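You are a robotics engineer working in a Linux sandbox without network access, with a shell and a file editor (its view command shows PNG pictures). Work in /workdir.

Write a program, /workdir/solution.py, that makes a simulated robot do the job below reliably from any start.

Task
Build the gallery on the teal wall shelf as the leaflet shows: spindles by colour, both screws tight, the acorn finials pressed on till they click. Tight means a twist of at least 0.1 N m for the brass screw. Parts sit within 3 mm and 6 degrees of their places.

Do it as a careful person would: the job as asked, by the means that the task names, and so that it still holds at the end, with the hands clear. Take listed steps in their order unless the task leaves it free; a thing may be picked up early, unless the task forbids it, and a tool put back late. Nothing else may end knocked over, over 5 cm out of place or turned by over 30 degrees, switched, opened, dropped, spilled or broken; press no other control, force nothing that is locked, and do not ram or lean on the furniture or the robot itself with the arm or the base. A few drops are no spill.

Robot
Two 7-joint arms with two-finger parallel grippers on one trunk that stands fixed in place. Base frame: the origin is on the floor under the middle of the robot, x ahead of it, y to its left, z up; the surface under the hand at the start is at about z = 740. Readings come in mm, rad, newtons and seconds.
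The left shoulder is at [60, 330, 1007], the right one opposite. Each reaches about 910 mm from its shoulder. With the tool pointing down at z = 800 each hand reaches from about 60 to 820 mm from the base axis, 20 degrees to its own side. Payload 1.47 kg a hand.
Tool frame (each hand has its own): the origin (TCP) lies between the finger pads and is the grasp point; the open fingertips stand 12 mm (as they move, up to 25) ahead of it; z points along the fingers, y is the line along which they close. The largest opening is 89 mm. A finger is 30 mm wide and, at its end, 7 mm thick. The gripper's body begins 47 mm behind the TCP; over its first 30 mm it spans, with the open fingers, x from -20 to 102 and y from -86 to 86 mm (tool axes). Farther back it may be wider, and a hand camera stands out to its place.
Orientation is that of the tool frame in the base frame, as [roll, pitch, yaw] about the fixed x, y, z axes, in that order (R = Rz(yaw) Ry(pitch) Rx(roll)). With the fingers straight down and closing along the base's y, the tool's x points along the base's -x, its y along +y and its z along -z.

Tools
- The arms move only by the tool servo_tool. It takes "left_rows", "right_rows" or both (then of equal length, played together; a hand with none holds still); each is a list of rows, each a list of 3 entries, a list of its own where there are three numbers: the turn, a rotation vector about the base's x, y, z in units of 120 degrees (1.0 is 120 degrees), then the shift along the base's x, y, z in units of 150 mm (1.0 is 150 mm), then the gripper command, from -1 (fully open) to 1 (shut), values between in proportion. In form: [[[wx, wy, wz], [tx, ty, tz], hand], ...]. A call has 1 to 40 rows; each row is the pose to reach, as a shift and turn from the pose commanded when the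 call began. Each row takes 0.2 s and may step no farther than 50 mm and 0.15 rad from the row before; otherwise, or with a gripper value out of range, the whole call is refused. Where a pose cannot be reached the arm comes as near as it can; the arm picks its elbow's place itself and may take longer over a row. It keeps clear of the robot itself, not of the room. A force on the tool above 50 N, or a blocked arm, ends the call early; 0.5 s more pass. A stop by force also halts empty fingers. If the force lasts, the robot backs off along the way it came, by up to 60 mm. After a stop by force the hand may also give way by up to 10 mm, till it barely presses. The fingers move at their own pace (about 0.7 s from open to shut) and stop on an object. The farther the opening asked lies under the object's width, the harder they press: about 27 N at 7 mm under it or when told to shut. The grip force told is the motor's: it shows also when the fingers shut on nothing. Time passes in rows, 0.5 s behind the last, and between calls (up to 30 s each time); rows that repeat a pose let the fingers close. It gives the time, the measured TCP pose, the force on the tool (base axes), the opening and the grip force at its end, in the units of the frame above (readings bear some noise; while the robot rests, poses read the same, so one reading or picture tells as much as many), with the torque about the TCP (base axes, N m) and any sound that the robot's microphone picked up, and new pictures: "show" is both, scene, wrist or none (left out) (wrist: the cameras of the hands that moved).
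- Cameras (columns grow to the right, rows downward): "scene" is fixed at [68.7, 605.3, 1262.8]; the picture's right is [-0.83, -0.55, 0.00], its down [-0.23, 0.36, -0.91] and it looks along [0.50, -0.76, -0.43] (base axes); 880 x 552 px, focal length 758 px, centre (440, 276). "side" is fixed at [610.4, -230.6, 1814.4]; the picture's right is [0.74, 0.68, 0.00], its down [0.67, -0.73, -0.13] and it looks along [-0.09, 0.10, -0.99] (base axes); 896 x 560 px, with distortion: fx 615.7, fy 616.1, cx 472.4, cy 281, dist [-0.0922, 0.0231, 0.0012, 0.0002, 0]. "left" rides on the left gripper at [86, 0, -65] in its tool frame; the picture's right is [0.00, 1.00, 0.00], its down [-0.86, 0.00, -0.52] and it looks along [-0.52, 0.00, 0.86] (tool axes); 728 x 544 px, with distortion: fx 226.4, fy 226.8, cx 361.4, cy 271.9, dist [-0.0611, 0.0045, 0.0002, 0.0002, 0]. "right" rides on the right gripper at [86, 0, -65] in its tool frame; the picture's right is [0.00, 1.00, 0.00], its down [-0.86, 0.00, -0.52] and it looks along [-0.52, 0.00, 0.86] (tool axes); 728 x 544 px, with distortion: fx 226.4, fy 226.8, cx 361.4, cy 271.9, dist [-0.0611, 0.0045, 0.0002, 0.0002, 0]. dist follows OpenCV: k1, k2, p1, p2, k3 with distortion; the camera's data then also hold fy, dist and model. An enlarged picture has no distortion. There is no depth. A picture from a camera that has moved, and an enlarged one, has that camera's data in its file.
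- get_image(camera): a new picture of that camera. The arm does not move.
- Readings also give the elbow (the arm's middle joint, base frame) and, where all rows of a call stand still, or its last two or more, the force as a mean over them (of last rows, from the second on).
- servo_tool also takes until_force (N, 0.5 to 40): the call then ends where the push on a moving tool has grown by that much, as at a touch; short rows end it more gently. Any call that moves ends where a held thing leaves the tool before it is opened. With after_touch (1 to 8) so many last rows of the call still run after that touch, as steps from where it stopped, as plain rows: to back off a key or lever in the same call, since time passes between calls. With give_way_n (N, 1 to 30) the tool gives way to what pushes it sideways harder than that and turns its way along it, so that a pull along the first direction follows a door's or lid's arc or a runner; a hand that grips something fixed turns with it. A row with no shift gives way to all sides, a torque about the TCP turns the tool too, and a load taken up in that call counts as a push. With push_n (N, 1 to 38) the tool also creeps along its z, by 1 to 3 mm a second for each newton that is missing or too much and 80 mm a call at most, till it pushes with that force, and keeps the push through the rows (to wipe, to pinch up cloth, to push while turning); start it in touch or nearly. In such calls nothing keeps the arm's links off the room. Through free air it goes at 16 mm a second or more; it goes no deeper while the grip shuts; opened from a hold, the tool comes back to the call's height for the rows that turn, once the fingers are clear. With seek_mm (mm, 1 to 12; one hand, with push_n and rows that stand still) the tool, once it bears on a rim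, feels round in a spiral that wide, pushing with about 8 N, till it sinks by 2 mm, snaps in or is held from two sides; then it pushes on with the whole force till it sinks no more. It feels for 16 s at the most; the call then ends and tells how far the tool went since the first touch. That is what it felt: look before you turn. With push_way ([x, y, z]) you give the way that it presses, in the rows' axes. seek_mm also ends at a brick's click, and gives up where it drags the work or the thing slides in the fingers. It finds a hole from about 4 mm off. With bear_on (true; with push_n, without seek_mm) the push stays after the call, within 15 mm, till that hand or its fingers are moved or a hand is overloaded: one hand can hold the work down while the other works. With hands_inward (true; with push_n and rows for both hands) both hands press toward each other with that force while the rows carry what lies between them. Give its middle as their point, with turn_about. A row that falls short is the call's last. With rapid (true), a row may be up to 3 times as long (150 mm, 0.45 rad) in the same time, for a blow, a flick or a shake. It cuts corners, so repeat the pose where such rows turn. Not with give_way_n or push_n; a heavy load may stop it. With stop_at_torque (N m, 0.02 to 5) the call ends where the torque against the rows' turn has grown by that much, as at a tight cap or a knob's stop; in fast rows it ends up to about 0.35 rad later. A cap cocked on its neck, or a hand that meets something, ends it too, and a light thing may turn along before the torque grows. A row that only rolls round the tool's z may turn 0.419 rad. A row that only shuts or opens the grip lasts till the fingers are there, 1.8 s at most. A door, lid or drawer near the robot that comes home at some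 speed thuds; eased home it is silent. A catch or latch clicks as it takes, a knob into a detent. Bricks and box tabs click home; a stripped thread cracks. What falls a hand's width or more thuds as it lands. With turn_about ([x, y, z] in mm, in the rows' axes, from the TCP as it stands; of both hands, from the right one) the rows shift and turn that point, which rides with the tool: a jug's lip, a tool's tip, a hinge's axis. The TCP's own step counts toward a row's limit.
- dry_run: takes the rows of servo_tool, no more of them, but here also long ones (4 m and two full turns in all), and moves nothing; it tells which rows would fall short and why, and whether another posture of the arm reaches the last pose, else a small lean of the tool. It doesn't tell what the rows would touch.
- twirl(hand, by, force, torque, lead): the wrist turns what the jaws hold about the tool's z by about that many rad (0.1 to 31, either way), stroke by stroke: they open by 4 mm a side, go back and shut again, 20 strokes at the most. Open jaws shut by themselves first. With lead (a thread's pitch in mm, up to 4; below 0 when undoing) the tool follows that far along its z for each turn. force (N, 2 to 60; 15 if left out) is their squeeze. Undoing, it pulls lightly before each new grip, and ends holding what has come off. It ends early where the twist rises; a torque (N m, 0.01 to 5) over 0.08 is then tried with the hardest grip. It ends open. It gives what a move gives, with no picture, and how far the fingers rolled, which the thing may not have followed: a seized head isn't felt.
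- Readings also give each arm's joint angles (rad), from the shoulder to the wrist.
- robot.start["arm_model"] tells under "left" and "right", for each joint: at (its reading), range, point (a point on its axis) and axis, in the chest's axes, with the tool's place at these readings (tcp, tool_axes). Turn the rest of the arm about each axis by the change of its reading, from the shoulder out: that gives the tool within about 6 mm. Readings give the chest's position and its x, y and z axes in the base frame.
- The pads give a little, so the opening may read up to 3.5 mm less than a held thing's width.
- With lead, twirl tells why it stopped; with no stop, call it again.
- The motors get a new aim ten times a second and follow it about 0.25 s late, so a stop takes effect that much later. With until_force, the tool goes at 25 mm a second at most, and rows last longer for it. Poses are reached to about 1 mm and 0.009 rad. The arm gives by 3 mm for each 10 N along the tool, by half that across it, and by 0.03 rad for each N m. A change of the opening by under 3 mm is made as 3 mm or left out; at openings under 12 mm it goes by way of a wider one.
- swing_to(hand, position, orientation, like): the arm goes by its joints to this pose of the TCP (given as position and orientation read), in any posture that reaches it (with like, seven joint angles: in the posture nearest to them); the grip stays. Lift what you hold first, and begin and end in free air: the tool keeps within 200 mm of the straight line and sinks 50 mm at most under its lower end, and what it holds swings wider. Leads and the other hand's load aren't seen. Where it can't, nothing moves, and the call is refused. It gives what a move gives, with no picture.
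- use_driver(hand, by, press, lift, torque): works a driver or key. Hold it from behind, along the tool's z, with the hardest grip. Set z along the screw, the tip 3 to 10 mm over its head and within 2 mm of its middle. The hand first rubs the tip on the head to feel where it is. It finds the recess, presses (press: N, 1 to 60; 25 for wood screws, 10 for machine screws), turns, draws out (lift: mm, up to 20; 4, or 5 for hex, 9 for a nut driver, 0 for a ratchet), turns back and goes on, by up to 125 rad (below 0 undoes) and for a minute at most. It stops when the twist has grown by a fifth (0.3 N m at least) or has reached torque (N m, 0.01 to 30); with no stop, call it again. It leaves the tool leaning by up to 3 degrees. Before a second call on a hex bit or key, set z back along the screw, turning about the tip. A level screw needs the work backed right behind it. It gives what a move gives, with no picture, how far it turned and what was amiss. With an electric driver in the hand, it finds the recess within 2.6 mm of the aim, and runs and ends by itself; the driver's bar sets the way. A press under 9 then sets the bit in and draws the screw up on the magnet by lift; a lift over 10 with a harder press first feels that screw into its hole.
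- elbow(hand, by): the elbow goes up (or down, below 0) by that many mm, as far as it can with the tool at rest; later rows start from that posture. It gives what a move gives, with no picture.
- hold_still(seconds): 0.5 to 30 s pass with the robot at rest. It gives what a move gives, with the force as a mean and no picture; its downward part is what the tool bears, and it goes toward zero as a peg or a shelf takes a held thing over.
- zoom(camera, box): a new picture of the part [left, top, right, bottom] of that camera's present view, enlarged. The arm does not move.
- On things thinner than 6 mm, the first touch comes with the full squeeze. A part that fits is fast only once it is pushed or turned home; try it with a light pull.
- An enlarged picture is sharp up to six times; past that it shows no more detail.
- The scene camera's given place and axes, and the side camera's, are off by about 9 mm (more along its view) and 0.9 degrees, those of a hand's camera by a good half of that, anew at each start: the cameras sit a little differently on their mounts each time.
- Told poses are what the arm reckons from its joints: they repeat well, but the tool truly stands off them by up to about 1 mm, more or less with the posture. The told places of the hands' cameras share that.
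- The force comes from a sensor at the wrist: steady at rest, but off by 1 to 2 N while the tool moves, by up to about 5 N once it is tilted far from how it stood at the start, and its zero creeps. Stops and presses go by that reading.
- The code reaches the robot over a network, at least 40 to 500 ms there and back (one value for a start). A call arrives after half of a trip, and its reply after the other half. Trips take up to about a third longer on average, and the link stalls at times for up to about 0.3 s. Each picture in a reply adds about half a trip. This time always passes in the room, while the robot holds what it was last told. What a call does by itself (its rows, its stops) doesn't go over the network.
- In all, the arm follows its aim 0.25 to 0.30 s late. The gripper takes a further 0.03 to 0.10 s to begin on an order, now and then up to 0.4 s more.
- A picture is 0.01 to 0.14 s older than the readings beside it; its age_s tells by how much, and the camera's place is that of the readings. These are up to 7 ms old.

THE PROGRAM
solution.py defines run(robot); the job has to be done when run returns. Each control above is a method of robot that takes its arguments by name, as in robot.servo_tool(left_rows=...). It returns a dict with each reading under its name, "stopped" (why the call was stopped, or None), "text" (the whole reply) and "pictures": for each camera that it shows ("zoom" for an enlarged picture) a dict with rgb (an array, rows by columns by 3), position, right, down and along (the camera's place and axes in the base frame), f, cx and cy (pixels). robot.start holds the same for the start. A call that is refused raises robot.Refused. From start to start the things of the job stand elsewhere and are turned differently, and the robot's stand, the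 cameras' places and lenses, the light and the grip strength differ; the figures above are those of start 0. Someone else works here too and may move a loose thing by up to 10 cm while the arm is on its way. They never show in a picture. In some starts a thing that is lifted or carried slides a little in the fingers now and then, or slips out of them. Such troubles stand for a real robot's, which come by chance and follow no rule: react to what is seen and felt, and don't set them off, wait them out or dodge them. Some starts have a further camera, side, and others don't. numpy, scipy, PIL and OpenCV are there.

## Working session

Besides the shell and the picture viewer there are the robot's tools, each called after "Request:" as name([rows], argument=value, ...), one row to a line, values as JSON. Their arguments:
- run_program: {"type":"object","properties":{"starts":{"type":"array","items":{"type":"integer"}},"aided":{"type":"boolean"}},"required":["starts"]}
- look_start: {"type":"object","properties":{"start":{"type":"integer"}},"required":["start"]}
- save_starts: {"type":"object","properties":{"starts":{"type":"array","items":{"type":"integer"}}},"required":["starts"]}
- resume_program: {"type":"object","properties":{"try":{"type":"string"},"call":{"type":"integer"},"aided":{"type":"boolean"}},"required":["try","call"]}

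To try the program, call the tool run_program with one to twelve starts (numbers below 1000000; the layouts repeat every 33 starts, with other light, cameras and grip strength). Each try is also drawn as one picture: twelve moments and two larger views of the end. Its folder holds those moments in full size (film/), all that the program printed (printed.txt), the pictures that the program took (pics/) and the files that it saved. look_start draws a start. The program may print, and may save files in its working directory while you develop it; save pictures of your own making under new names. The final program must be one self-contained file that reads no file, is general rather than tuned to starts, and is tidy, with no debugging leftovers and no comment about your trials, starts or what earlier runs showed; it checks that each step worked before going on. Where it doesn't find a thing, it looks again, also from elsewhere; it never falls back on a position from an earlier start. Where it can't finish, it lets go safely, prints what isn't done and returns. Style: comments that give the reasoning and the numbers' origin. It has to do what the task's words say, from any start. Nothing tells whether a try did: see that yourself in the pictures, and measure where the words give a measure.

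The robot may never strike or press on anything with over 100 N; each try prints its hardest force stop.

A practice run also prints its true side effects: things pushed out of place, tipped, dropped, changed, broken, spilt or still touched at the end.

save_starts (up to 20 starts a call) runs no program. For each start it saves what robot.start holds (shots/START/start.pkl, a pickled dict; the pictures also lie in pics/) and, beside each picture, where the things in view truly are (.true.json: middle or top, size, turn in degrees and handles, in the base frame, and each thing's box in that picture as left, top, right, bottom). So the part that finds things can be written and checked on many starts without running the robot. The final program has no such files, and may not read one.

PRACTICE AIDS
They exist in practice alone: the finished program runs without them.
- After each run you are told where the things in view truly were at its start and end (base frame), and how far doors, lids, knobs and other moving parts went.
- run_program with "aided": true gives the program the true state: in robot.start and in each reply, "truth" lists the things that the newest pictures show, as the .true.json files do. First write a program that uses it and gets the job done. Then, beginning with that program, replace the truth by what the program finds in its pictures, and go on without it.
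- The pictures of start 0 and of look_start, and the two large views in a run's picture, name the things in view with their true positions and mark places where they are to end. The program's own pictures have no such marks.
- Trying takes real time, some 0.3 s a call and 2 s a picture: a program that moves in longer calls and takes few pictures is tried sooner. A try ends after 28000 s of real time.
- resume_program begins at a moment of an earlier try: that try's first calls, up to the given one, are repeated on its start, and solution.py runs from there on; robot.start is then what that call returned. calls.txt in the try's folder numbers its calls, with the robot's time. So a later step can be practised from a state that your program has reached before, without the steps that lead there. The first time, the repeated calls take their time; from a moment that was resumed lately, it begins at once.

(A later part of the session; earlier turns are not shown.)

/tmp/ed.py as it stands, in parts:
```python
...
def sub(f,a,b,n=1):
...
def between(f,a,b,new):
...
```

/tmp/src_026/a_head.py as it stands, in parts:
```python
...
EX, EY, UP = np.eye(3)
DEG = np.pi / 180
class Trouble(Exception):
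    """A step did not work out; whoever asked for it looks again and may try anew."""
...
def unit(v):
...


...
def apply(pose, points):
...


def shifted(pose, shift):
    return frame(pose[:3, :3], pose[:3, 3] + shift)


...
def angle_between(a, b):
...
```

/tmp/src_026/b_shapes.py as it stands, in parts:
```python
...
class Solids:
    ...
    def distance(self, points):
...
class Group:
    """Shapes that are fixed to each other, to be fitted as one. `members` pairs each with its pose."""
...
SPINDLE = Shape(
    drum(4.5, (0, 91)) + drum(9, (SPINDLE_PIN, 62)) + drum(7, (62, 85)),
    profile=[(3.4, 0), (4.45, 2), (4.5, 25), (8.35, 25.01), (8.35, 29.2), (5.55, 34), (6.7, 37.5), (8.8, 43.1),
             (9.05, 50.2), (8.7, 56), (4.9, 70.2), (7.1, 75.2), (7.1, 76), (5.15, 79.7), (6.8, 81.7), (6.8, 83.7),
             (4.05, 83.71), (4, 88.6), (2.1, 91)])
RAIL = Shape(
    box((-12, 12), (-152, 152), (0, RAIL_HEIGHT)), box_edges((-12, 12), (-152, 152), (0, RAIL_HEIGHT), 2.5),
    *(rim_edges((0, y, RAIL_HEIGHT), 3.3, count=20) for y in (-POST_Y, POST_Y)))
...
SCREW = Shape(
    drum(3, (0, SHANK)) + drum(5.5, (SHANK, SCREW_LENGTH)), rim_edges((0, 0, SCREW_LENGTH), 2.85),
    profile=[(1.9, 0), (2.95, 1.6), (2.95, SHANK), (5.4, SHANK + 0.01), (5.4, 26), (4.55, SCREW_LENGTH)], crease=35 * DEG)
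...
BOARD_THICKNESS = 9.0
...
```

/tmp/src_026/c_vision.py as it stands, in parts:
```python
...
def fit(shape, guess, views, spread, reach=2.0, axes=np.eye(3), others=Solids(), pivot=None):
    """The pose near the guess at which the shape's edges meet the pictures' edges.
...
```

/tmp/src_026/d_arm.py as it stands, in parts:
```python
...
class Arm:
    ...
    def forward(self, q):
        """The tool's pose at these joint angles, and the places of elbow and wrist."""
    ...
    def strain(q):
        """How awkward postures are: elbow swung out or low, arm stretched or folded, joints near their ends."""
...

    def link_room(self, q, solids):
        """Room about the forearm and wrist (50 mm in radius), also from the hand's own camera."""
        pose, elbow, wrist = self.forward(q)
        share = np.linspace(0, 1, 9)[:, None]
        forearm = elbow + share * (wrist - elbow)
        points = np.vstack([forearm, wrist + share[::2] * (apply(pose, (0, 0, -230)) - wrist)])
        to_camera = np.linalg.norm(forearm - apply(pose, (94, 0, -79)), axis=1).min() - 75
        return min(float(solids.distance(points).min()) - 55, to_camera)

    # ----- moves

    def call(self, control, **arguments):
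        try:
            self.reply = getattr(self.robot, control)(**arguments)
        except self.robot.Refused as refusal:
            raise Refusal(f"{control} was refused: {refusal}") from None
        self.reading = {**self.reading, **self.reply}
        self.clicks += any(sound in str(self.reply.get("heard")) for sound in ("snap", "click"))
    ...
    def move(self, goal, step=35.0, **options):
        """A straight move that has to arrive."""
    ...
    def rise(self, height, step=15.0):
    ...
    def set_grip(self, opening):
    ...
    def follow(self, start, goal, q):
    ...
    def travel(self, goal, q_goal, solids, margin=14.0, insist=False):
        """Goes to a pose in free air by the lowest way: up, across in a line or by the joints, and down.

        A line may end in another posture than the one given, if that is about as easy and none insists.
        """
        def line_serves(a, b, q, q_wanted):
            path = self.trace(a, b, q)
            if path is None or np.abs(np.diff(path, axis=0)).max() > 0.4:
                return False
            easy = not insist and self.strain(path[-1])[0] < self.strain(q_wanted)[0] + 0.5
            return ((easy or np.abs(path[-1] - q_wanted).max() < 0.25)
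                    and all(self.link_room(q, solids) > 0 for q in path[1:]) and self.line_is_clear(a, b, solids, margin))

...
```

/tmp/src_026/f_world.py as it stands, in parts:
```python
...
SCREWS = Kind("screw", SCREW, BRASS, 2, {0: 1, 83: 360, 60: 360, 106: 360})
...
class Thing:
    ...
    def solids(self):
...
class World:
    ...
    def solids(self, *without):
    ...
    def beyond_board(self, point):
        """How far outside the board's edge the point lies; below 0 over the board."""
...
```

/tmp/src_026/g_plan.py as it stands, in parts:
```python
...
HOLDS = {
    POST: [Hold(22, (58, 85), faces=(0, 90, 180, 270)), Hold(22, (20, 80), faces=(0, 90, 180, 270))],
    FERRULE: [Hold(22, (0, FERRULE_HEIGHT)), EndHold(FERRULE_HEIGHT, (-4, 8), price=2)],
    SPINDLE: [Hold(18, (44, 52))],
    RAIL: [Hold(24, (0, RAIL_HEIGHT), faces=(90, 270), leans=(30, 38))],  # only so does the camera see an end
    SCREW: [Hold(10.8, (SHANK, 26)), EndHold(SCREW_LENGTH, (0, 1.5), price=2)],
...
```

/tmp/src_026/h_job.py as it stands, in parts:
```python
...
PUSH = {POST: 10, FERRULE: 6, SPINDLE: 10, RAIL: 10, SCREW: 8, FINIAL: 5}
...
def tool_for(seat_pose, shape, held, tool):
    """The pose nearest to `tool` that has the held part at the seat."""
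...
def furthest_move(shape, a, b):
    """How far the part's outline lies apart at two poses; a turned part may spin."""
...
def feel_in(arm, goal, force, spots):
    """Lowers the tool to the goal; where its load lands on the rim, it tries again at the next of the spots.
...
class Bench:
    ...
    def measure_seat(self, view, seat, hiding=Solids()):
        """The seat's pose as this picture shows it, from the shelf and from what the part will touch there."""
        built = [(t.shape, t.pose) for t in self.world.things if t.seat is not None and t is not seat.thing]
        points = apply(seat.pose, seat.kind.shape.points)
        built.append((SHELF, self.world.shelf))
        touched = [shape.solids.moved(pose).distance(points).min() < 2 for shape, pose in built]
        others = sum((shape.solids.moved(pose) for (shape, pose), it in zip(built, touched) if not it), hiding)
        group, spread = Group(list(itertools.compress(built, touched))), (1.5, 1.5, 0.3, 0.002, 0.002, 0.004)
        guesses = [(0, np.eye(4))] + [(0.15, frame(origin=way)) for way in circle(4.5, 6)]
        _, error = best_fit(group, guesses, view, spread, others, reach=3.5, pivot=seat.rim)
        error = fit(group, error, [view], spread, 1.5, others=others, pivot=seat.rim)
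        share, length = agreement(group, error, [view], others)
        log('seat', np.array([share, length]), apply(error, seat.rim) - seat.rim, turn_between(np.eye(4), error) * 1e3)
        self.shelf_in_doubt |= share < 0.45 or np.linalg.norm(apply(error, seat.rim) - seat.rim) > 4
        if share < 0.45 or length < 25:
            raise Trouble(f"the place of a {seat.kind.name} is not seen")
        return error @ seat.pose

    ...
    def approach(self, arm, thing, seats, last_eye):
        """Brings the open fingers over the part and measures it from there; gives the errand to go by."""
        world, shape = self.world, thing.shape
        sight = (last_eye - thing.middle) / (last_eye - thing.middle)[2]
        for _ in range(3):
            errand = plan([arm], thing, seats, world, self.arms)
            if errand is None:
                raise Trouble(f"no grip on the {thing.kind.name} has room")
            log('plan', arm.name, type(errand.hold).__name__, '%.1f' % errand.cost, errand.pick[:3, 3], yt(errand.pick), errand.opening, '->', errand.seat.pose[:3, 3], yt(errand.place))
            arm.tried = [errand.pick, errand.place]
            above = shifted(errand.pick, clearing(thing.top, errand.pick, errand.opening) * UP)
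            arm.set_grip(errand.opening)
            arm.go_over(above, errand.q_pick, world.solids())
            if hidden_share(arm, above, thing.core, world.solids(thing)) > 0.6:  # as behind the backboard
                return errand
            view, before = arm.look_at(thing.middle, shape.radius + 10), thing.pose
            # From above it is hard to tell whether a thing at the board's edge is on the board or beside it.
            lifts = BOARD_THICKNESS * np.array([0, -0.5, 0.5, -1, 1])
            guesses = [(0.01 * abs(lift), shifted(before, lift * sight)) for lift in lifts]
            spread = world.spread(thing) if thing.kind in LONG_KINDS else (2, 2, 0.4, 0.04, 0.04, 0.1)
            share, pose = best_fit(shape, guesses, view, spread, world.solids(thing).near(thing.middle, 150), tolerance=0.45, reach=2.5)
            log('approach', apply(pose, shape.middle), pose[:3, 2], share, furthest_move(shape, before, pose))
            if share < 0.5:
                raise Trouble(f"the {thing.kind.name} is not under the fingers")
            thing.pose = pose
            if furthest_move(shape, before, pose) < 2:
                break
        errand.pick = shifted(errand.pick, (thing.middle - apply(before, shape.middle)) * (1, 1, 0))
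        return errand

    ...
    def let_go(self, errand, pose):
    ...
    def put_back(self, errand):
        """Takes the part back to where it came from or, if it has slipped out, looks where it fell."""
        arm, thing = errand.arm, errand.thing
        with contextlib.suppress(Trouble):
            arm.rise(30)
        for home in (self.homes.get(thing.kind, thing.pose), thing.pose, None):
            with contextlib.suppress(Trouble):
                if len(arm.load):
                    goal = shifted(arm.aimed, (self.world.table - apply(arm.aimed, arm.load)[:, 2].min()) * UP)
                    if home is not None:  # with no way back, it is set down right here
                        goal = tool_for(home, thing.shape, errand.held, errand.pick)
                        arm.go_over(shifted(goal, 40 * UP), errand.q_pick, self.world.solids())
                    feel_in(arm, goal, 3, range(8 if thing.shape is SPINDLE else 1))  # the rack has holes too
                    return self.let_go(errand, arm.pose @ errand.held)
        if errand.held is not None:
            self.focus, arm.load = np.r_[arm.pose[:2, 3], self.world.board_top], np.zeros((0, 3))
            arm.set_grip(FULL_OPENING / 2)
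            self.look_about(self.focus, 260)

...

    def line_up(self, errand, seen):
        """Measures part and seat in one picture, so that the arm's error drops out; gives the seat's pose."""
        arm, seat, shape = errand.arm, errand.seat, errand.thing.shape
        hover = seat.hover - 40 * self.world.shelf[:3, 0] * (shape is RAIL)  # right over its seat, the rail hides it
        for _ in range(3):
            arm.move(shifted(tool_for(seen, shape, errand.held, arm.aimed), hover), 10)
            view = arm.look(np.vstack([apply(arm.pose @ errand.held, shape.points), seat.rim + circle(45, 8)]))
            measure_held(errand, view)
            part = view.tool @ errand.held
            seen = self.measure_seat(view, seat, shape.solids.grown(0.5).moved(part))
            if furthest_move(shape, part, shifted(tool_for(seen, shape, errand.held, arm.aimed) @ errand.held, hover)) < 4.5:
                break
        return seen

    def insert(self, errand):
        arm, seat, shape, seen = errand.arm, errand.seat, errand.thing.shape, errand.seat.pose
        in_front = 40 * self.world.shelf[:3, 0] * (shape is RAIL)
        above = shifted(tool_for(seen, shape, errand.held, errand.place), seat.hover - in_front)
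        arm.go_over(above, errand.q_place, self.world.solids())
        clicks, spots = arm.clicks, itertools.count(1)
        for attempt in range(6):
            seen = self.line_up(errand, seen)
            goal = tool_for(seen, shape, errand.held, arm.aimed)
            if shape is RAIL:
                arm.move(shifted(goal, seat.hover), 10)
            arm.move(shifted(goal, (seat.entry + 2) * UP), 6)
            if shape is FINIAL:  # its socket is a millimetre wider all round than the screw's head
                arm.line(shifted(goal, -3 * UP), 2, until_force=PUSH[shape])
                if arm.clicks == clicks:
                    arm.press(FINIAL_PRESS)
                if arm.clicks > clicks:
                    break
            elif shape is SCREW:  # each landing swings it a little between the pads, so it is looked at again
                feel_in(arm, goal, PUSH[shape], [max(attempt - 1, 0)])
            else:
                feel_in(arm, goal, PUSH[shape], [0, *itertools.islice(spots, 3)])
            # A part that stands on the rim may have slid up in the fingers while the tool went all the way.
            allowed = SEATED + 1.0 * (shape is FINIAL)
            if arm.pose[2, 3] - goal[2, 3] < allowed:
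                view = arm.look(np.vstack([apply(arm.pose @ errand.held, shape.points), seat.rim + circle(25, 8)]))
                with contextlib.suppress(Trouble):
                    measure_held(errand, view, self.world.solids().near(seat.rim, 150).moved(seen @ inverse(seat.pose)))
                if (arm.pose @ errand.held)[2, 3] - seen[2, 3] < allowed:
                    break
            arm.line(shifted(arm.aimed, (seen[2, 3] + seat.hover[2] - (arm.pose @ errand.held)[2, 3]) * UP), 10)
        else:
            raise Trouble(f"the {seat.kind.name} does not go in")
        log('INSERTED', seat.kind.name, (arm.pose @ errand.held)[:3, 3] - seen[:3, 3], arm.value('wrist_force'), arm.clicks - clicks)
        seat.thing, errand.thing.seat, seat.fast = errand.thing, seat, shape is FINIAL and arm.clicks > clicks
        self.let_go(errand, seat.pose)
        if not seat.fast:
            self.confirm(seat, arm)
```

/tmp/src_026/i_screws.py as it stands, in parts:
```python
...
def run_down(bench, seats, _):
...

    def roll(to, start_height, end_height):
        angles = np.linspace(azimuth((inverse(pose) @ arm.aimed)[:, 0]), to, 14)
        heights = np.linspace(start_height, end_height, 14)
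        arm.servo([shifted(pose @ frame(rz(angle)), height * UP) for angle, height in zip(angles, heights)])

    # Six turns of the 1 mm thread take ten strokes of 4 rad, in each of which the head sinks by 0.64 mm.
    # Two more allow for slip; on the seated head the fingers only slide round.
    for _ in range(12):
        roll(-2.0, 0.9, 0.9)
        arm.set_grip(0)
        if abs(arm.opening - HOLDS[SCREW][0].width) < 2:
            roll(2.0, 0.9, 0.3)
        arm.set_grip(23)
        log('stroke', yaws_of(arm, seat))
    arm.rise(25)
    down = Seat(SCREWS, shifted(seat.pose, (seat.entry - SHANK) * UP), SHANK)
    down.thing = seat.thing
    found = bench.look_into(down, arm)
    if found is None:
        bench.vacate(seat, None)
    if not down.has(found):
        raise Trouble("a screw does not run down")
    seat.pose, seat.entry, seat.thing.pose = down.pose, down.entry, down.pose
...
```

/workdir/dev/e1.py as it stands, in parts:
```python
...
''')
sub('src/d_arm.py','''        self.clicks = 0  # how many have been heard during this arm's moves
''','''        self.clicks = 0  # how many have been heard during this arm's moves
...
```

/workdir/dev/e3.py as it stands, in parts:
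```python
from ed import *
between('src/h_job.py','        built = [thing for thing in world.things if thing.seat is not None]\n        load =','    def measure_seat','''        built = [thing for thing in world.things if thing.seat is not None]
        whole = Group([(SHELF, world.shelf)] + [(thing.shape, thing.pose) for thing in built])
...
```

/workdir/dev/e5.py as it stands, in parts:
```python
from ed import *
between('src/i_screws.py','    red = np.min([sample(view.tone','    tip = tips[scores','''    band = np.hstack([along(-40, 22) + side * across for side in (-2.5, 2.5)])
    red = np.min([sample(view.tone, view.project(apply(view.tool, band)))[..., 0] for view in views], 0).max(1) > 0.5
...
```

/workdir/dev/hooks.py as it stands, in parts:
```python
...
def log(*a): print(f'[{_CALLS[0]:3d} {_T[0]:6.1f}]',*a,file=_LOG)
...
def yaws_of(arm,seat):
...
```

```bash
cd /workdir/dev; python3 - <<'E'
from ed import *
# link room
between('src/d_arm.py','    def link_room(','    # ----- moves','''    def link_room(self, q, solids):
        """The room about the forearm (55 mm in radius) and the wrist (85); none if the hand's camera is in the way."""
        pose, elbow, wrist = self.forward(q)
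        share = np.linspace(0, 1, 9)[:, None]
        forearm = elbow + share * (wrist - elbow)
        points = np.vstack([forearm, wrist + share[::2] * (apply(pose, (0, 0, -230)) - wrist)])
        room = float(min(solids.distance(points).min() - 55, solids.distance(wrist[None])[0] - 85))
        return room if np.linalg.norm(forearm - apply(pose, (94, 0, -79)), axis=1).min() > 75 else min(room, 0)

''')
sub('src/d_arm.py','''            easy = not insist and self.strain(path[-1])[0] < self.strain(q_wanted)[0] + 0.5
''','''            easy = (not insist and self.strain(path[-1])[0] < self.strain(q_wanted)[0] + 0.5
                    and self.link_room(path[-1], solids) > min(self.link_room(q_wanted, solids) - 10, 50))
''')
sub('src/d_arm.py','if that is about as easy and none insists.','if that is about as easy and as clear, and none insists.')
# approach
sub('src/h_job.py','''            lifts = BOARD_THICKNESS * np.array([0, -0.5, 0.5, -1, 1])
            guesses = [(0.01 * abs(lift), shifted(before, lift * sight)) for lift in lifts]
''','''            at_edge = abs(world.beyond_board(thing.middle)) < shape.radius + 5
            foot = apply(before, shape.points)[:, 2].min()
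            guesses = [(0.01 * abs(lift), shifted(before, lift * sight)) for lift in np.linspace(-1, 1, 5) * BOARD_THICKNESS
                       if not lift or at_edge and world.table - 1.5 < foot + lift < world.board_top + 1.5]
''')
# the screw's hole
sub('src/h_job.py','''        error = fit(group, error, [view], spread, 1.5, others=others, pivot=seat.rim)
''','''        error = fit(group, error, [view], spread, 1.5, others=others, pivot=seat.rim)
        if seat.kind is SCREWS:  # its hole is in the rail, which has play on the posts
            group = Group([part for part in built if part[0] is RAIL])
            error = fit(group, error, [view], spread, 1.5, others=hiding, pivot=apply(error, seat.rim))
''')
sub('src/h_job.py','''                feel_in(arm, goal, PUSH[shape], [max(attempt - 1, 0)])
''','''                miss = feel_in(arm, goal, PUSH[shape], [max(attempt - 1, 0)]) - seat.entry
                sight = unit(errand.held[:3, 3] - arm.camera[:3, 3])
                drop = -arm.pose[2, :3] @ sight
                if abs(miss) < 5 and drop > 0.5:  # on the rail, the tip's height tells how far it is from the camera
                    errand.held = shifted(errand.held, miss / drop * sight)
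''')
sub('src/h_job.py','''                if (arm.pose @ errand.held)[2, 3] - seen[2, 3] < allowed:
                    break
''','''                part = arm.pose @ errand.held
                if part[2, 3] - seen[2, 3] < allowed and angle_between(part[:3, 2], UP) < 8 * DEG:
                    break
''')
sub('src/h_job.py','''    def line_up(self, errand, seen):''','''    def goal_for(self, errand, seen):
        """The tool's pose that has the part at the seat as seen, unless that takes the arm down onto the board."""
        arm = errand.arm
        goal = tool_for(seen, errand.thing.shape, errand.held, arm.aimed)
        q = arm.follow(arm.aimed, goal, arm.joints)
        if q is not None and arm.link_room(q, self.world.solids()) < -3:
            raise Trouble(f"the {errand.thing.kind.name} has swung too far in the fingers")
        return goal

    def line_up(self, errand, seen):''')
sub('src/h_job.py','''            arm.move(shifted(tool_for(seen, shape, errand.held, arm.aimed), hover), 10)
''','''            arm.move(shifted(self.goal_for(errand, seen), hover), 10)
''')
sub('src/h_job.py','''            if furthest_move(shape, part, shifted(tool_for(seen, shape, errand.held, arm.aimed) @ errand.held, hover)) < 4.5:
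''','''            if furthest_move(shape, part, shifted(self.goal_for(errand, seen) @ errand.held, hover)) < 4.5:
''')
sub('src/h_job.py','''            goal = tool_for(seen, shape, errand.held, arm.aimed)
            if shape is RAIL:
''','''            goal = self.goal_for(errand, seen)
            if shape is RAIL:
''')
sub('src/h_job.py','''                    feel_in(arm, goal, 3, range(8 if thing.shape is SPINDLE else 1))  # the rack has holes too
                    return self.let_go(errand, arm.pose @ errand.held)
''','''                    short = feel_in(arm, goal, 3, range(8 if thing.shape is SPINDLE else 1))  # the rack has holes too
                    if short < 25 or home is None:
                        return self.let_go(errand, arm.pose @ errand.held)
''')
# run_down
between('src/i_screws.py','''    for _ in range(12):
        roll(-2.0''','    arm.rise(25)','''    skim, width = 0.9, HOLDS[SCREW][0].width
    for _ in range(12):
        roll(-2.0, 0.9, skim)
        arm.set_grip(0)
        if arm.opening < width - 2:  # the fingers have ridden up on the head; opened there, they would drag the gallery
            arm.rise(10)
            arm.set_grip(23)
            arm.rise(-9)
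            skim = 0
            continue
        if arm.opening < width + 2:
            roll(2.0, skim, skim / 3)
        arm.set_grip(23)
        log('stroke', yaws_of(arm, seat))
''')
E
cd ..; python3 build.py dev/hooks.py dev/main.py; cat dev/t_plan.py; cat dev/main.py; cd dev; time python3 t_plan.py 0 1 7 9 18 2>&1 | tail -100
```

```text
from mkworld import *
for i in sys.argv[1:]:
    w=world_of('009_start'+i);arms=arms_of(int(i));print('start',i,w.shelf[:3,3]);T=0;out=[]
    for step in leaflet_steps(w.shelf):
        for k in dict.fromkeys(s.kind for s in step):
            for t in w.loose(k):
                t0=time.time();free=[s for s in step if s.kind is k and s.thing is None];e=plan(arms,t,free,w,arms);T+=time.time()-t0
                head=f'  {k.name:14s} {(t.middle-w.shelf[:3,3]).round()} tilt {np.arccos(t.pose[2,2])/DEG:3.0f}'
                if e is not None and not e.seat.entry:
                    print(head,'RELAY',e.arm.name[0],'%.1f'%e.cost,type(e.hold).__name__,yt(e.pick),'open',e.opening,'->',(e.seat.pose[:3,3]-w.shelf[:3,3]).round(),yt(e.place))
                    t.pose=e.seat.pose;t.set_aside=True;e=plan(arms,t,free,w,arms);head='      then'
                if e is None or not e.seat.entry:
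                    print(head,'NO PLAN');s=[s for s in step if s.kind is k and s.thing is None][0]
                else:
                    s=e.seat
                    if len(sys.argv)==2 or e.cost>4.5: print(head,e.arm.name[0],'%.1f'%e.cost,yt(e.pick),'open',e.opening,'->',(s.pose[1,3]-w.shelf[1,3]).round(),yt(e.place),e.q_pick,e.q_place)
                s.thing=t;t.seat=s;t.pose=s.pose
    print('  time %.0f'%T)
_run=run
def run(robot):
    try: _run(robot)
    except Exception:
        import traceback;log('CRASH',traceback.format_exc());print(traceback.format_exc()[-600:])
start 0 [ 555.98 -129.07  769.06]
  screw          [  51. -212.  -16.] tilt  83 RELAY r 6.4 Hold yaw  163 tilt   -0 open 22.8 -> [-84. 125. -17.] yaw  180 tilt   -0
  finial         [  29. -389.  -10.] tilt  95 r 6.0 yaw  -72 tilt   -5 open 33.2 -> 135.0 yaw  -45 tilt   90 [-0.34  0.59 -0.03  1.79  0.12  0.82  0.8 ] [ 0.91  0.97  0.22  1.44 -1.51  1.87  2.44]
  finial         [ -26. -424.  -19.] tilt  95 r 6.8 yaw   91 tilt   -5 open 29.2 -> -135.0 yaw   75 tilt   90 [-0.43  0.45  0.02  2.08 -0.16  0.58 -1.87] [-0.24  0.64 -0.21  2.05  1.49  1.75 -2.69]
  time 22
start 1 [707.41  24.02 769.7 ]
  ferrule        [140. -84. -13.] tilt   0 NO PLAN
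  ferrule        [   4. -395.  -13.] tilt   0 r 4.6 yaw  173 tilt  -30 open 34 -> 88.0 yaw -120 tilt  -30 [-0.13  0.65  0.02  1.92 -0.44  0.05 -2.69] [0.55 1.04 0.02 1.11 0.42 0.56 2.34]
  finial         [  74. -292.  -10.] tilt  95 r 7.8 yaw  -17 tilt   -0 open 33.2 -> -135.0 yaw   45 tilt   95 [-0.    1.19  0.12  0.74  0.02  1.17  0.33] [ 0.48  0.74 -0.41  2.04  2.58  1.46 -2.69]
  finial         [ -48. -382.  -10.] tilt  95 RELAY r 5.2 EndHold yaw   67 tilt    0 open 41 -> [-135.  -18.   -9.] yaw  120 tilt    0
      then l 6.3 yaw -150 tilt   -5 open 33.2 -> 135.0 yaw  -45 tilt   90 [ 0.62  0.64 -0.01  1.72 -0.11  0.74 -1.92] [ 0.3   0.65 -0.31  2.05  2.4   1.35 -2.69]
  time 22
start 7 [ 658.24 -126.4   769.48]
  ferrule        [137. -76. -13.] tilt   0 r 5.3 yaw   -2 tilt   15 open 34 -> -44.0 yaw    0 tilt   15 [ 0.22  1.05 -0.07  1.06 -0.    0.78  0.23] [ 0.28  0.58 -0.01  1.84 -0.14  0.47  0.38]
  screw          [  63. -296.  -16.] tilt  83 RELAY r 6.6 Hold yaw -153 tilt   -0 open 18.8 -> [-148.  138.  -17.] yaw  -90 tilt   -0
  finial         [ -18. -351.  -10.] tilt  95 r 6.2 yaw   80 tilt   -5 open 33.2 -> 135.0 yaw  -45 tilt   90 [-0.23  0.66  0.02  1.68 -0.14  0.8  -1.51] [ 1.    1.18 -0.15  1.06 -1.37  1.61  2.23]
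  time 17
start 9 [608.11  70.5  769.93]
  screw          [ 157. -232.  -25.] tilt  83 RELAY r 6.7 EndHold yaw   -0 tilt   15 open 39.0 -> [-129.  -64.  -17.] yaw   30 tilt   15
  finial         [  -2. -335.   -6.] tilt   0 r 5.5 yaw  106 tilt  -30 open 33.2 -> 135.0 yaw -105 tilt  -30 [ 0.34  0.56 -0.06  1.9  -0.7   0.82 -1.05] [0.7  0.85 0.03 1.19 0.41 0.7  2.28]
  time 14
start 18 [ 705.96 -128.79  768.99]
  screw          [  46. -290.  -16.] tilt  83 RELAY r 7.6 Hold yaw -170 tilt    0 open 18.8 -> [-148.  138.  -17.] yaw  -90 tilt   -0
  finial         [  52. -334.   -6.] tilt   0 r 4.7 yaw -165 tilt  -15 open 33.2 -> -135.0 yaw -135 tilt  -15 [-0.22  0.92  0.01  1.29  0.17  0.7   2.54] [0.03 0.56 0.04 1.57 0.21 0.82 2.28]
  finial         [ -12. -435.  -19.] tilt  95 RELAY r 5.4 EndHold yaw  -69 tilt    0 open 41 -> [-141.  137.   -9.] yaw  -30 tilt    0
      then r 6.4 yaw -120 tilt   -5 open 33.2 -> 135.0 yaw  -15 tilt   90 [0.51 0.6  0.06 1.81 0.01 0.66 2.64] [ 0.69  0.85  0.1   1.64 -2.07  1.29  2.54]
  time 22
real	1m41.257s
user	1m41.087s
sys	0m0.169s
```

```bash
cd /workdir; cat src/a_head.py src/b_shapes.py
```

```text
"""Builds the gallery on the teal shelf in the order of the leaflet.

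Posts, ferrules, spindles (blue, orange, yellow, orange, blue), rail, screws, finials.

Everything is found with the two hand cameras, by laying the edges of a measured model of each
part over the pictures. The shelf is also the target on which both cameras are calibrated. For each
part a planner picks a hand and a grip that fit at both ends of the move; the part is measured again
just before it is gripped, and once more in the hand together with its seat, so that neither a moved
part nor a slide in the fingers nor the arm's own error ends up in the result.

Lengths are in mm, angles in rad unless they say otherwise, poses are 4 x 4 matrices.
"""
import contextlib
import functools
import itertools

import cv2
import numpy as np
from scipy.optimize import least_squares
from scipy.spatial.transform import Rotation

EX, EY, UP = np.eye(3)
DEG = np.pi / 180


class Trouble(Exception):
    """A step did not work out; whoever asked for it looks again and may try anew."""


class NoGrip(Trouble):
    """No hand gets at any part of the kind that is wanted."""


class Refusal(Trouble):
    """The robot turned a call down, and nothing moved."""


def unit(v):
    return v / (np.linalg.norm(v, axis=-1, keepdims=True) + 1e-12)


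def rz(a):
    c, s, o = np.cos(a), np.sin(a), np.zeros(np.shape(a))
    return np.stack([c, -s, o, s, c, o, o, o, o + 1], -1).reshape(np.shape(a) + (3, 3))


def ry(a):
    c, s, o = np.cos(a), np.sin(a), np.zeros(np.shape(a))
    return np.stack([c, o, s, o, o + 1, o, -s, o, c], -1).reshape(np.shape(a) + (3, 3))


def turn(vector):
    return Rotation.from_rotvec(vector).as_matrix()


def turn_between(a, b):
    """The rotation vector, in base axes, that takes pose a's orientation to pose b's."""
    return Rotation.from_matrix(b[:3, :3] @ a[:3, :3].T).as_rotvec()


def frame(rotation=np.eye(3), origin=(0, 0, 0)):
    pose = np.eye(4)
    pose[:3, :3], pose[:3, 3] = rotation, origin
    return pose


def apply(pose, points):
    return np.asarray(points, float) @ pose[:3, :3].T + pose[:3, 3]


def shifted(pose, shift):
    return frame(pose[:3, :3], pose[:3, 3] + shift)


def turned(pose, vector, pivot):
    rotation = turn(vector)
    return frame(rotation, pivot - rotation @ pivot) @ pose


def blend(a, b, share):
    return frame(turn(share * turn_between(a, b)) @ a[:3, :3], a[:3, 3] + share * (b[:3, 3] - a[:3, 3]))


def angle_between(a, b):
    return float(np.arccos(np.clip(unit(a) @ unit(b), -1, 1)))


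def azimuth(v):
    return float(np.arctan2(v[1], v[0]))


def circle(radius, count):
    return radius * rz(np.arange(count) * 2 * np.pi / count)[:, :, 0]


def tool_axes(yaw, tilt=0.0):
    """Fingers down, the camera side toward `yaw`; a tilt above 0 lifts the camera side."""
    return rz(yaw) @ ry(-tilt) @ np.diag([1.0, -1, -1])


inverse = np.linalg.inv


# ---------------------------------------------------------------------------------------------
# Shapes: coarse solids to keep clear of, and exact edges to lay over pictures
# ---------------------------------------------------------------------------------------------

class Solids:
    """A set of boxes and upright drums, each with a pose and half sizes."""

    def __init__(self, poses=np.zeros((0, 4, 4)), halves=np.zeros((0, 3)), drums=np.zeros(0, bool)):
        self.poses, self.halves, self.drums = poses, halves, drums

    def __add__(self, other):
        return Solids(np.concatenate([self.poses, other.poses]), np.concatenate([self.halves, other.halves]),
                      np.concatenate([self.drums, other.drums]))

    def moved(self, pose):
        return Solids(pose @ self.poses, self.halves, self.drums)

    def grown(self, margin):
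        return Solids(self.poses, self.halves + margin, self.drums)

    def local(self, points):
        return (points[None] - self.poses[:, None, :3, 3]) @ self.poses[:, :3, :3]

    def distances(self, points):
        """Signed distance of each point (columns) from each solid (rows)."""
        q = np.abs(self.local(points))
        q[self.drums, :, 0] = np.hypot(q[self.drums, :, 0], q[self.drums, :, 1])
        q[self.drums, :, 1] = 0
        q -= self.halves[:, None]
        return np.sqrt((np.maximum(q, 0) ** 2).sum(2)) + np.minimum(q.max(2), 0)

    def distance(self, points):
        return self.distances(points).min(0, initial=1e4)

    def near(self, point, radius):
        keep = self.distances(point[None])[:, 0] < radius
        return Solids(self.poses[keep], self.halves[keep], self.drums[keep])

    def hide(self, points, eye):
        """Which points cannot be seen from the eye (one, or one for each). Drums count as their boxes."""
        start = self.local(points)
        way = self.local(np.atleast_2d(eye)) - start
        way[np.abs(way) < 1e-9] = 1e-9
        a, b = (-self.halves[:, None] - start) / way, (self.halves[:, None] - start) / way
        enter, leave = np.minimum(a, b).max(2), np.maximum(a, b).min(2)
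        return ((enter < leave) & (leave > 0) & (enter < 1)).any(0)

    def skin(self, step):
        """Points all over the boxes' faces, at most `step` apart."""
        points = []
        for pose, half in zip(self.poses, self.halves):
            grid = np.stack(np.meshgrid(*[np.linspace(-h, h, int(np.ceil(2 * h / step)) + 1) for h in half]), -1)
            grid = grid.reshape(-1, 3)
            points.append(apply(pose, grid[(np.abs(grid) > half - 1e-6).any(1)]))
        return np.concatenate(points)


def box(x, y, z):
    low, high = np.array([x, y, z], float).T
    return Solids(frame(origin=(low + high) / 2)[None], np.abs(high - low)[None] / 2, np.array([False]))


def drum(radius, z):
    return Solids(frame(origin=(0, 0, np.mean(z)))[None], np.array([[radius, radius, (z[1] - z[0]) / 2]]),
                  np.array([True]))


def bar(start, end, half_width, half_thickness):
    """A box between two points of the y-z plane, `half_width` to each side along x."""
    start, end = np.array([0, *start], float), np.array([0, *end], float)
    along = unit(end - start)
    pose = frame(np.stack([EX, np.cross(along, EX), along], 1), (start + end) / 2)
    return Solids(pose[None], np.array([[half_width, half_thickness, np.linalg.norm(end - start) / 2]]),
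                  np.array([False]))


def edges(points, tangents, normal_a, normal_b, sharp):
    """Short pieces of edge, one a row: middle, direction times length, both faces' normals, sharp or not."""
    columns = [np.broadcast_to(c, np.shape(points)) for c in (points, tangents, normal_a, normal_b)]
    return np.hstack(columns + [np.full((len(points), 1), float(sharp))])


def line_edges(start, end, normal_a, normal_b, step=1.5):
    start, end = np.array(start, float), np.array(end, float)
    count = max(1, round(np.linalg.norm(end - start) / step))
    points = start + (np.arange(count)[:, None] + 0.5) / count * (end - start)
    return edges(points, (end - start) / count, normal_a, normal_b, True)


def box_edges(x, y, z, step=1.5):
    bounds, found = np.array([x, y, z], float), []
    for along, i, j in itertools.product(range(3), (0, 1), (0, 1)):
        a, b = (along + 1) % 3, (along + 2) % 3
        start, end = bounds[:, 0].copy(), bounds[:, 1].copy()
        start[a] = end[a] = bounds[a, i]
        start[b] = end[b] = bounds[b, j]
        found.append(line_edges(start, end, np.eye(3)[a] * (2 * i - 1), np.eye(3)[b] * (2 * j - 1), step))
    return np.vstack(found)


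def rim_edges(centre, radius, facing=UP, count=24):
    """The rim of a round hole in a face that looks up or down."""
    ring = rz(np.arange(count) * 2 * np.pi / count)
    return edges(centre + ring[:, :, 0] * radius, ring[:, :, 1] * radius * 2 * np.pi / count, facing, facing, True)


def square_rim_edges(centre, half):
    corners = centre + half * np.array([[1, 1, 0], [-1, 1, 0], [-1, -1, 0], [1, -1, 0]])
    return np.vstack([line_edges(corners[i - 1], corners[i], UP, UP) for i in range(4)])


def turned_edges(profile, crease, count=40):
    """Edges of a turned part, from its (radius, height) profile that runs from the foot to the top.

    A bend of the profile by more than `crease` shows as a line.
    """
    pitch = 2 * np.pi / count
    profile = np.array([(0, profile[0][1]), *profile, (0, profile[-1][1])], float)
    ways = np.diff(profile, axis=0)
    normals = unit(np.stack([ways[:, 1], 0 * ways[:, 1], -ways[:, 0]], 1))
    ring, before, after = (rz((np.arange(count) + k) * pitch) for k in (0, -0.5, 0.5))
    found = []
    for i in range(1, len(profile) - 1):
        radius, height = profile[i]
        found.append(edges(after @ [radius, 0, height], after[:, :, 1] * radius * pitch, after @ normals[i - 1],
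                           after @ normals[i], angle_between(normals[i - 1], normals[i]) > crease))
        pieces = max(1, round(np.hypot(*ways[i]) / 1.5)) if i < len(profile) - 2 else 0
        for k in range(pieces):
            radius, height = profile[i] + (k + 0.5) / pieces * ways[i]
            found.append(edges(ring @ [radius, 0, height], ring @ [ways[i, 0], 0, ways[i, 1]] / pieces,
                               before @ normals[i], after @ normals[i], False))
    return np.vstack(found)


class Shape:
    """A thing's geometry in its own frame. A turned part has a profile about its z axis.

    `points` lie on its edges and surface, `core` well inside it, where its colour can be read.
    """

    def __init__(self, solids, *edge_sets, profile=None, crease=55 * DEG):
        self.solids = solids
        self.profile = None if profile is None else np.array(profile, float)
        self.edges = np.vstack(edge_sets + (() if profile is None else (turned_edges(profile, crease),)))
        self.normals = np.stack([self.edges[:, 6:9], self.edges[:, 9:12]])
        self.levels = (self.normals * self.edges[:, :3]).sum(2)
        self.low, self.high = self.edges[:, :3].min(0), self.edges[:, :3].max(0)
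        self.middle = (self.low + self.high) / 2
        self.radius = float(np.linalg.norm(self.high - self.low) / 2)
        self.points = self.edges[np.unique(np.round(self.edges[:, :3] / 3), axis=0, return_index=True)[1], :3]
        if profile is None:
            self.core = Solids(solids.poses[:1], solids.halves[:1] - 3.5, solids.drums[:1]).skin(self.radius / 8)
        else:
            heights = np.linspace(self.low[2] + 2, self.high[2] - 2, 24)
            radii = 0.7 * np.interp(heights, self.profile[:, 1], self.profile[:, 0])
            self.core = rz(2.4 * np.arange(24))[:, :, 0] * radii[:, None] + heights[:, None] * UP

    def blocks(self, points, ways):
        """Whether the shape's body lies along those ways from the points."""
        if self.profile is None:
            return self.solids.grown(-0.3).hide(points + ways, points + 2 * self.radius * ways)
        ray = points[:, None] + ways[:, None] * (1.5 * (1.3 * self.radius) ** np.linspace(0, 1, 16))[:, None]
        radius = np.interp(ray[..., 2], self.profile[:, 1], self.profile[:, 0], left=0, right=0)
        return (np.hypot(ray[..., 0], ray[..., 1]) < radius - 0.25).any(1)

    def edges_seen_from(self, eye):
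        """The rows of `edges` that make the outline or are sharp and in sight; the eye is in the shape's frame."""
        a, b = (self.normals @ eye - self.levels) / np.linalg.norm(eye - self.middle)
        seen = self.edges[(a * b < 0) | ((self.edges[:, 12] > 0) & (np.maximum(a, b) > 0.1))]
        return seen[~self.blocks(seen[:, :3], unit(eye - seen[:, :3]))]

    def stand_out(self, seen, eye):
        """Which of these edges must show: holes' rims, and those that have the background behind them."""
        return (seen[:, 6:9] == seen[:, 9:12]).all(1) | ~self.blocks(seen[:, :3], unit(seen[:, :3] - eye))


class Group:
    """Shapes that are fixed to each other, to be fitted as one. `members` pairs each with its pose."""

    def __init__(self, members):
        self.members = members
        self.solids = [shape.solids.grown(-0.3).moved(pose) for shape, pose in members]

    def edges_seen_from(self, eye):
        found = []
        for i, (shape, pose) in enumerate(self.members):
            seen = shape.edges_seen_from(apply(inverse(pose), eye))
            vectors = seen[:, :12].reshape(-1, 4, 3) @ pose[:3, :3].T
            vectors[:, 0] += pose[:3, 3]
            hidden = sum(self.solids[:i] + self.solids[i + 1:], Solids()).hide(vectors[:, 0], eye)
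            found.append(np.c_[vectors.reshape(-1, 12), seen[:, 12]][~hidden])
        return np.vstack(found)

    @staticmethod
    def stand_out(seen, _):
        return np.ones(len(seen), bool)


# All sizes were measured in calibrated close-ups. A part's origin is the middle of its foot and its
# z axis points up once it is built in. The shelf's origin is the middle hole in its top face, with
# x toward the backboard and y along the row of holes.
PITCH, POST_Y = 44.0, 135.0
SHELF_HEIGHT, RECESS, TENON, POST_LENGTH, RAIL_HEIGHT = 20.0, 3.0, 15.0, 85.0, 16.0
FERRULE_HEIGHT, SPINDLE_PIN, SHANK, SCREW_LENGTH = 14.0, 25.0, 23.0, 27.0
THREAD_START = 1.5  # how far a loose screw's tip sinks into its post

SHELF = Shape(
    sum((box((76, 87), (-y, y), (0, z)) for y, z in ((160, 37), (135, 45), (110, 52), (80, 59), (45, 65))),
        box((-23, 87), (-160, 160), (-SHELF_HEIGHT, 0))),
    *(rim_edges((0, i * PITCH, 0), 11.53, count=32) for i in range(-2, 3)),
    *(rim_edges((0, i * PITCH, -RECESS), 4.7, count=16) for i in range(-2, 3)),
    *(square_rim_edges((0, y, 0), 6.75) for y in (-POST_Y, POST_Y)),
    *(line_edges((-23, y, 0), (70, y, 0), UP, UP, 3) for y in (-160, 160)),
    line_edges((-23, -160, 0), (-23, 160, 0), UP, UP, 3))
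POST = Shape(
    box((-11, 11), (-11, 11), (TENON, POST_LENGTH)) + box((-6.5, 6.5), (-6.5, 6.5), (0, TENON)),
    box_edges((-10.85, 10.85), (-10.85, 10.85), (TENON + 0.15, POST_LENGTH - 0.15)),
    box_edges((-6.4, 6.4), (-6.4, 6.4), (0.1, TENON + 2)),
    *(rim_edges((0, 0, POST_LENGTH), radius, count=20) for radius in (3, 5)))
FERRULE = Shape(
    drum(11, (0, FERRULE_HEIGHT)), rim_edges((0, 0, FERRULE_HEIGHT - 1), 5), rim_edges((0, 0, 1), 5, -UP),
    profile=[(10.5, 0), (11, 0.5), (11, FERRULE_HEIGHT - 0.5), (10.5, FERRULE_HEIGHT)], crease=40 * DEG)
SPINDLE = Shape(
    drum(4.5, (0, 91)) + drum(9, (SPINDLE_PIN, 62)) + drum(7, (62, 85)),
    profile=[(3.4, 0), (4.45, 2), (4.5, 25), (8.35, 25.01), (8.35, 29.2), (5.55, 34), (6.7, 37.5), (8.8, 43.1),
             (9.05, 50.2), (8.7, 56), (4.9, 70.2), (7.1, 75.2), (7.1, 76), (5.15, 79.7), (6.8, 81.7), (6.8, 83.7),
             (4.05, 83.71), (4, 88.6), (2.1, 91)])
RAIL = Shape(
    box((-12, 12), (-152, 152), (0, RAIL_HEIGHT)), box_edges((-12, 12), (-152, 152), (0, RAIL_HEIGHT), 2.5),
    *(rim_edges((0, y, RAIL_HEIGHT), 3.3, count=20) for y in (-POST_Y, POST_Y)))
# The rail's sides fit a picture wherever it is slid along them; only its ends and holes tell.
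TELLTALES = {RAIL: [Shape(RAIL.solids, RAIL.edges[np.abs(RAIL.edges[:, 1]) > POST_Y - 5])]}
SCREW = Shape(
    drum(3, (0, SHANK)) + drum(5.5, (SHANK, SCREW_LENGTH)), rim_edges((0, 0, SCREW_LENGTH), 2.85),
    profile=[(1.9, 0), (2.95, 1.6), (2.95, SHANK), (5.4, SHANK + 0.01), (5.4, 26), (4.55, SCREW_LENGTH)], crease=35 * DEG)
FINIAL = Shape(
    drum(11, (0, 9)) + drum(9.8, (9, 25)) + drum(5, (25, 29)), rim_edges((0, 0, 0), 6.6, -UP),
    profile=[(10.6, 0), (10.6, 8.7), (6.7, 11), (9.1, 15), (9.6, 17), (9.1, 19), (6.5, 24.8), (4.2, 27.2), (0.8, 29)])

DRIVER = Shape(
    drum(3, (0, 103)) + drum(13, (103, 130)) + drum(16.4, (130, 205.5)),
    profile=[(0.6, 0), (2.9, 3.6), (2.9, 103), (10, 104), (12.8, 107.5), (12.8, 114.8), (11.8, 123), (16.1, 148.5),
             (16.3, 185), (16, 198), (12.5, 202.7), (6.3, 205.5)])
LEAFLET = Shape(  # an A3 card that leans back by 30 degrees; here it stands upright, its face toward -x
    box((0, 8), (-240, 240), (0, 297)), box_edges((0, 0.1), (-210, 210), (0, 297), 6))

# The board with the blocks that are fixed on it: two spindle racks, the post rack and the screw block.
BOARD_THICKNESS = 9.0
BOARD_BOXES = [((-165, 165), (-400, 400), (0, 9)), ((-87.7, -51.7), (215, 375), (9, 35)),
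               ((-17.7, 18.3), (245, 350), (9, 35)), ((60.3, 100.3), (240, 350), (9, 24)),
               ((22.3, 48.3), (-290, -205), (9, 24))]
BOARD = Shape(sum((box(*bounds) for bounds in BOARD_BOXES), Solids()), *(box_edges(*bounds, 6) for bounds in BOARD_BOXES))


def finger_tip(opening):
    """How far the fingertips stand ahead of the TCP: they swing on 55 mm links (checked by touch)."""
    return np.sqrt(55.0 ** 2 - (opening / 2 - 8.5) ** 2) - 30.0


FINGER_HALF_WIDTH, FINGER_CORNER, PAD_LENGTH = 16.0, 3.0, 40.0
HAND_BODY = (box((-21, 24), (-50, 50), (-75, -46)) + box((-32, 34), (-52, 52), (-140, -75))
             + box((-53, -32), (-20, 20), (-124, -84)) + box((-42, 42), (-42, 42), (-215, -140))
             + box((-14, 14), (-14, 14), (-14, 14)).moved(frame(ry(-31 * DEG), (94, 0, -79)))
             + box((-30, 30), (-6, 6), (-6, 6)).moved(frame(ry(-33 * DEG), (60, 0, -108))))
PALM = box((-21, 28), (-54, 54), (-120, -45))  # what hides things from the hand's own camera


def finger_solids(opening):
    """Both fingers in the tool frame: their plates, and what carries the plates."""
    tip, half = finger_tip(opening), opening / 2
    corner = (np.interp(opening, (10, 40, 89), (53, 66, 82)), np.interp(opening, (10, 40, 89), (-44, -51, -69)))
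    plate = box((-FINGER_HALF_WIDTH, FINGER_HALF_WIDTH), (half, half + 7), (tip - 41, tip))
    links = (box((-8.5, 8.5), (half + 7, half + 13.5), (tip - 42, tip - 8.5))
             + box((-14, 14), (half + 2, half + 18), (tip - 70, tip - 41))
             + bar((half + 11, tip - 47), corner, 7.5, 7) + bar(corner, (42, -80), 7.5, 7))
    flip = frame(rz(np.pi))
    return plate + plate.moved(flip), links + links.moved(flip)
```

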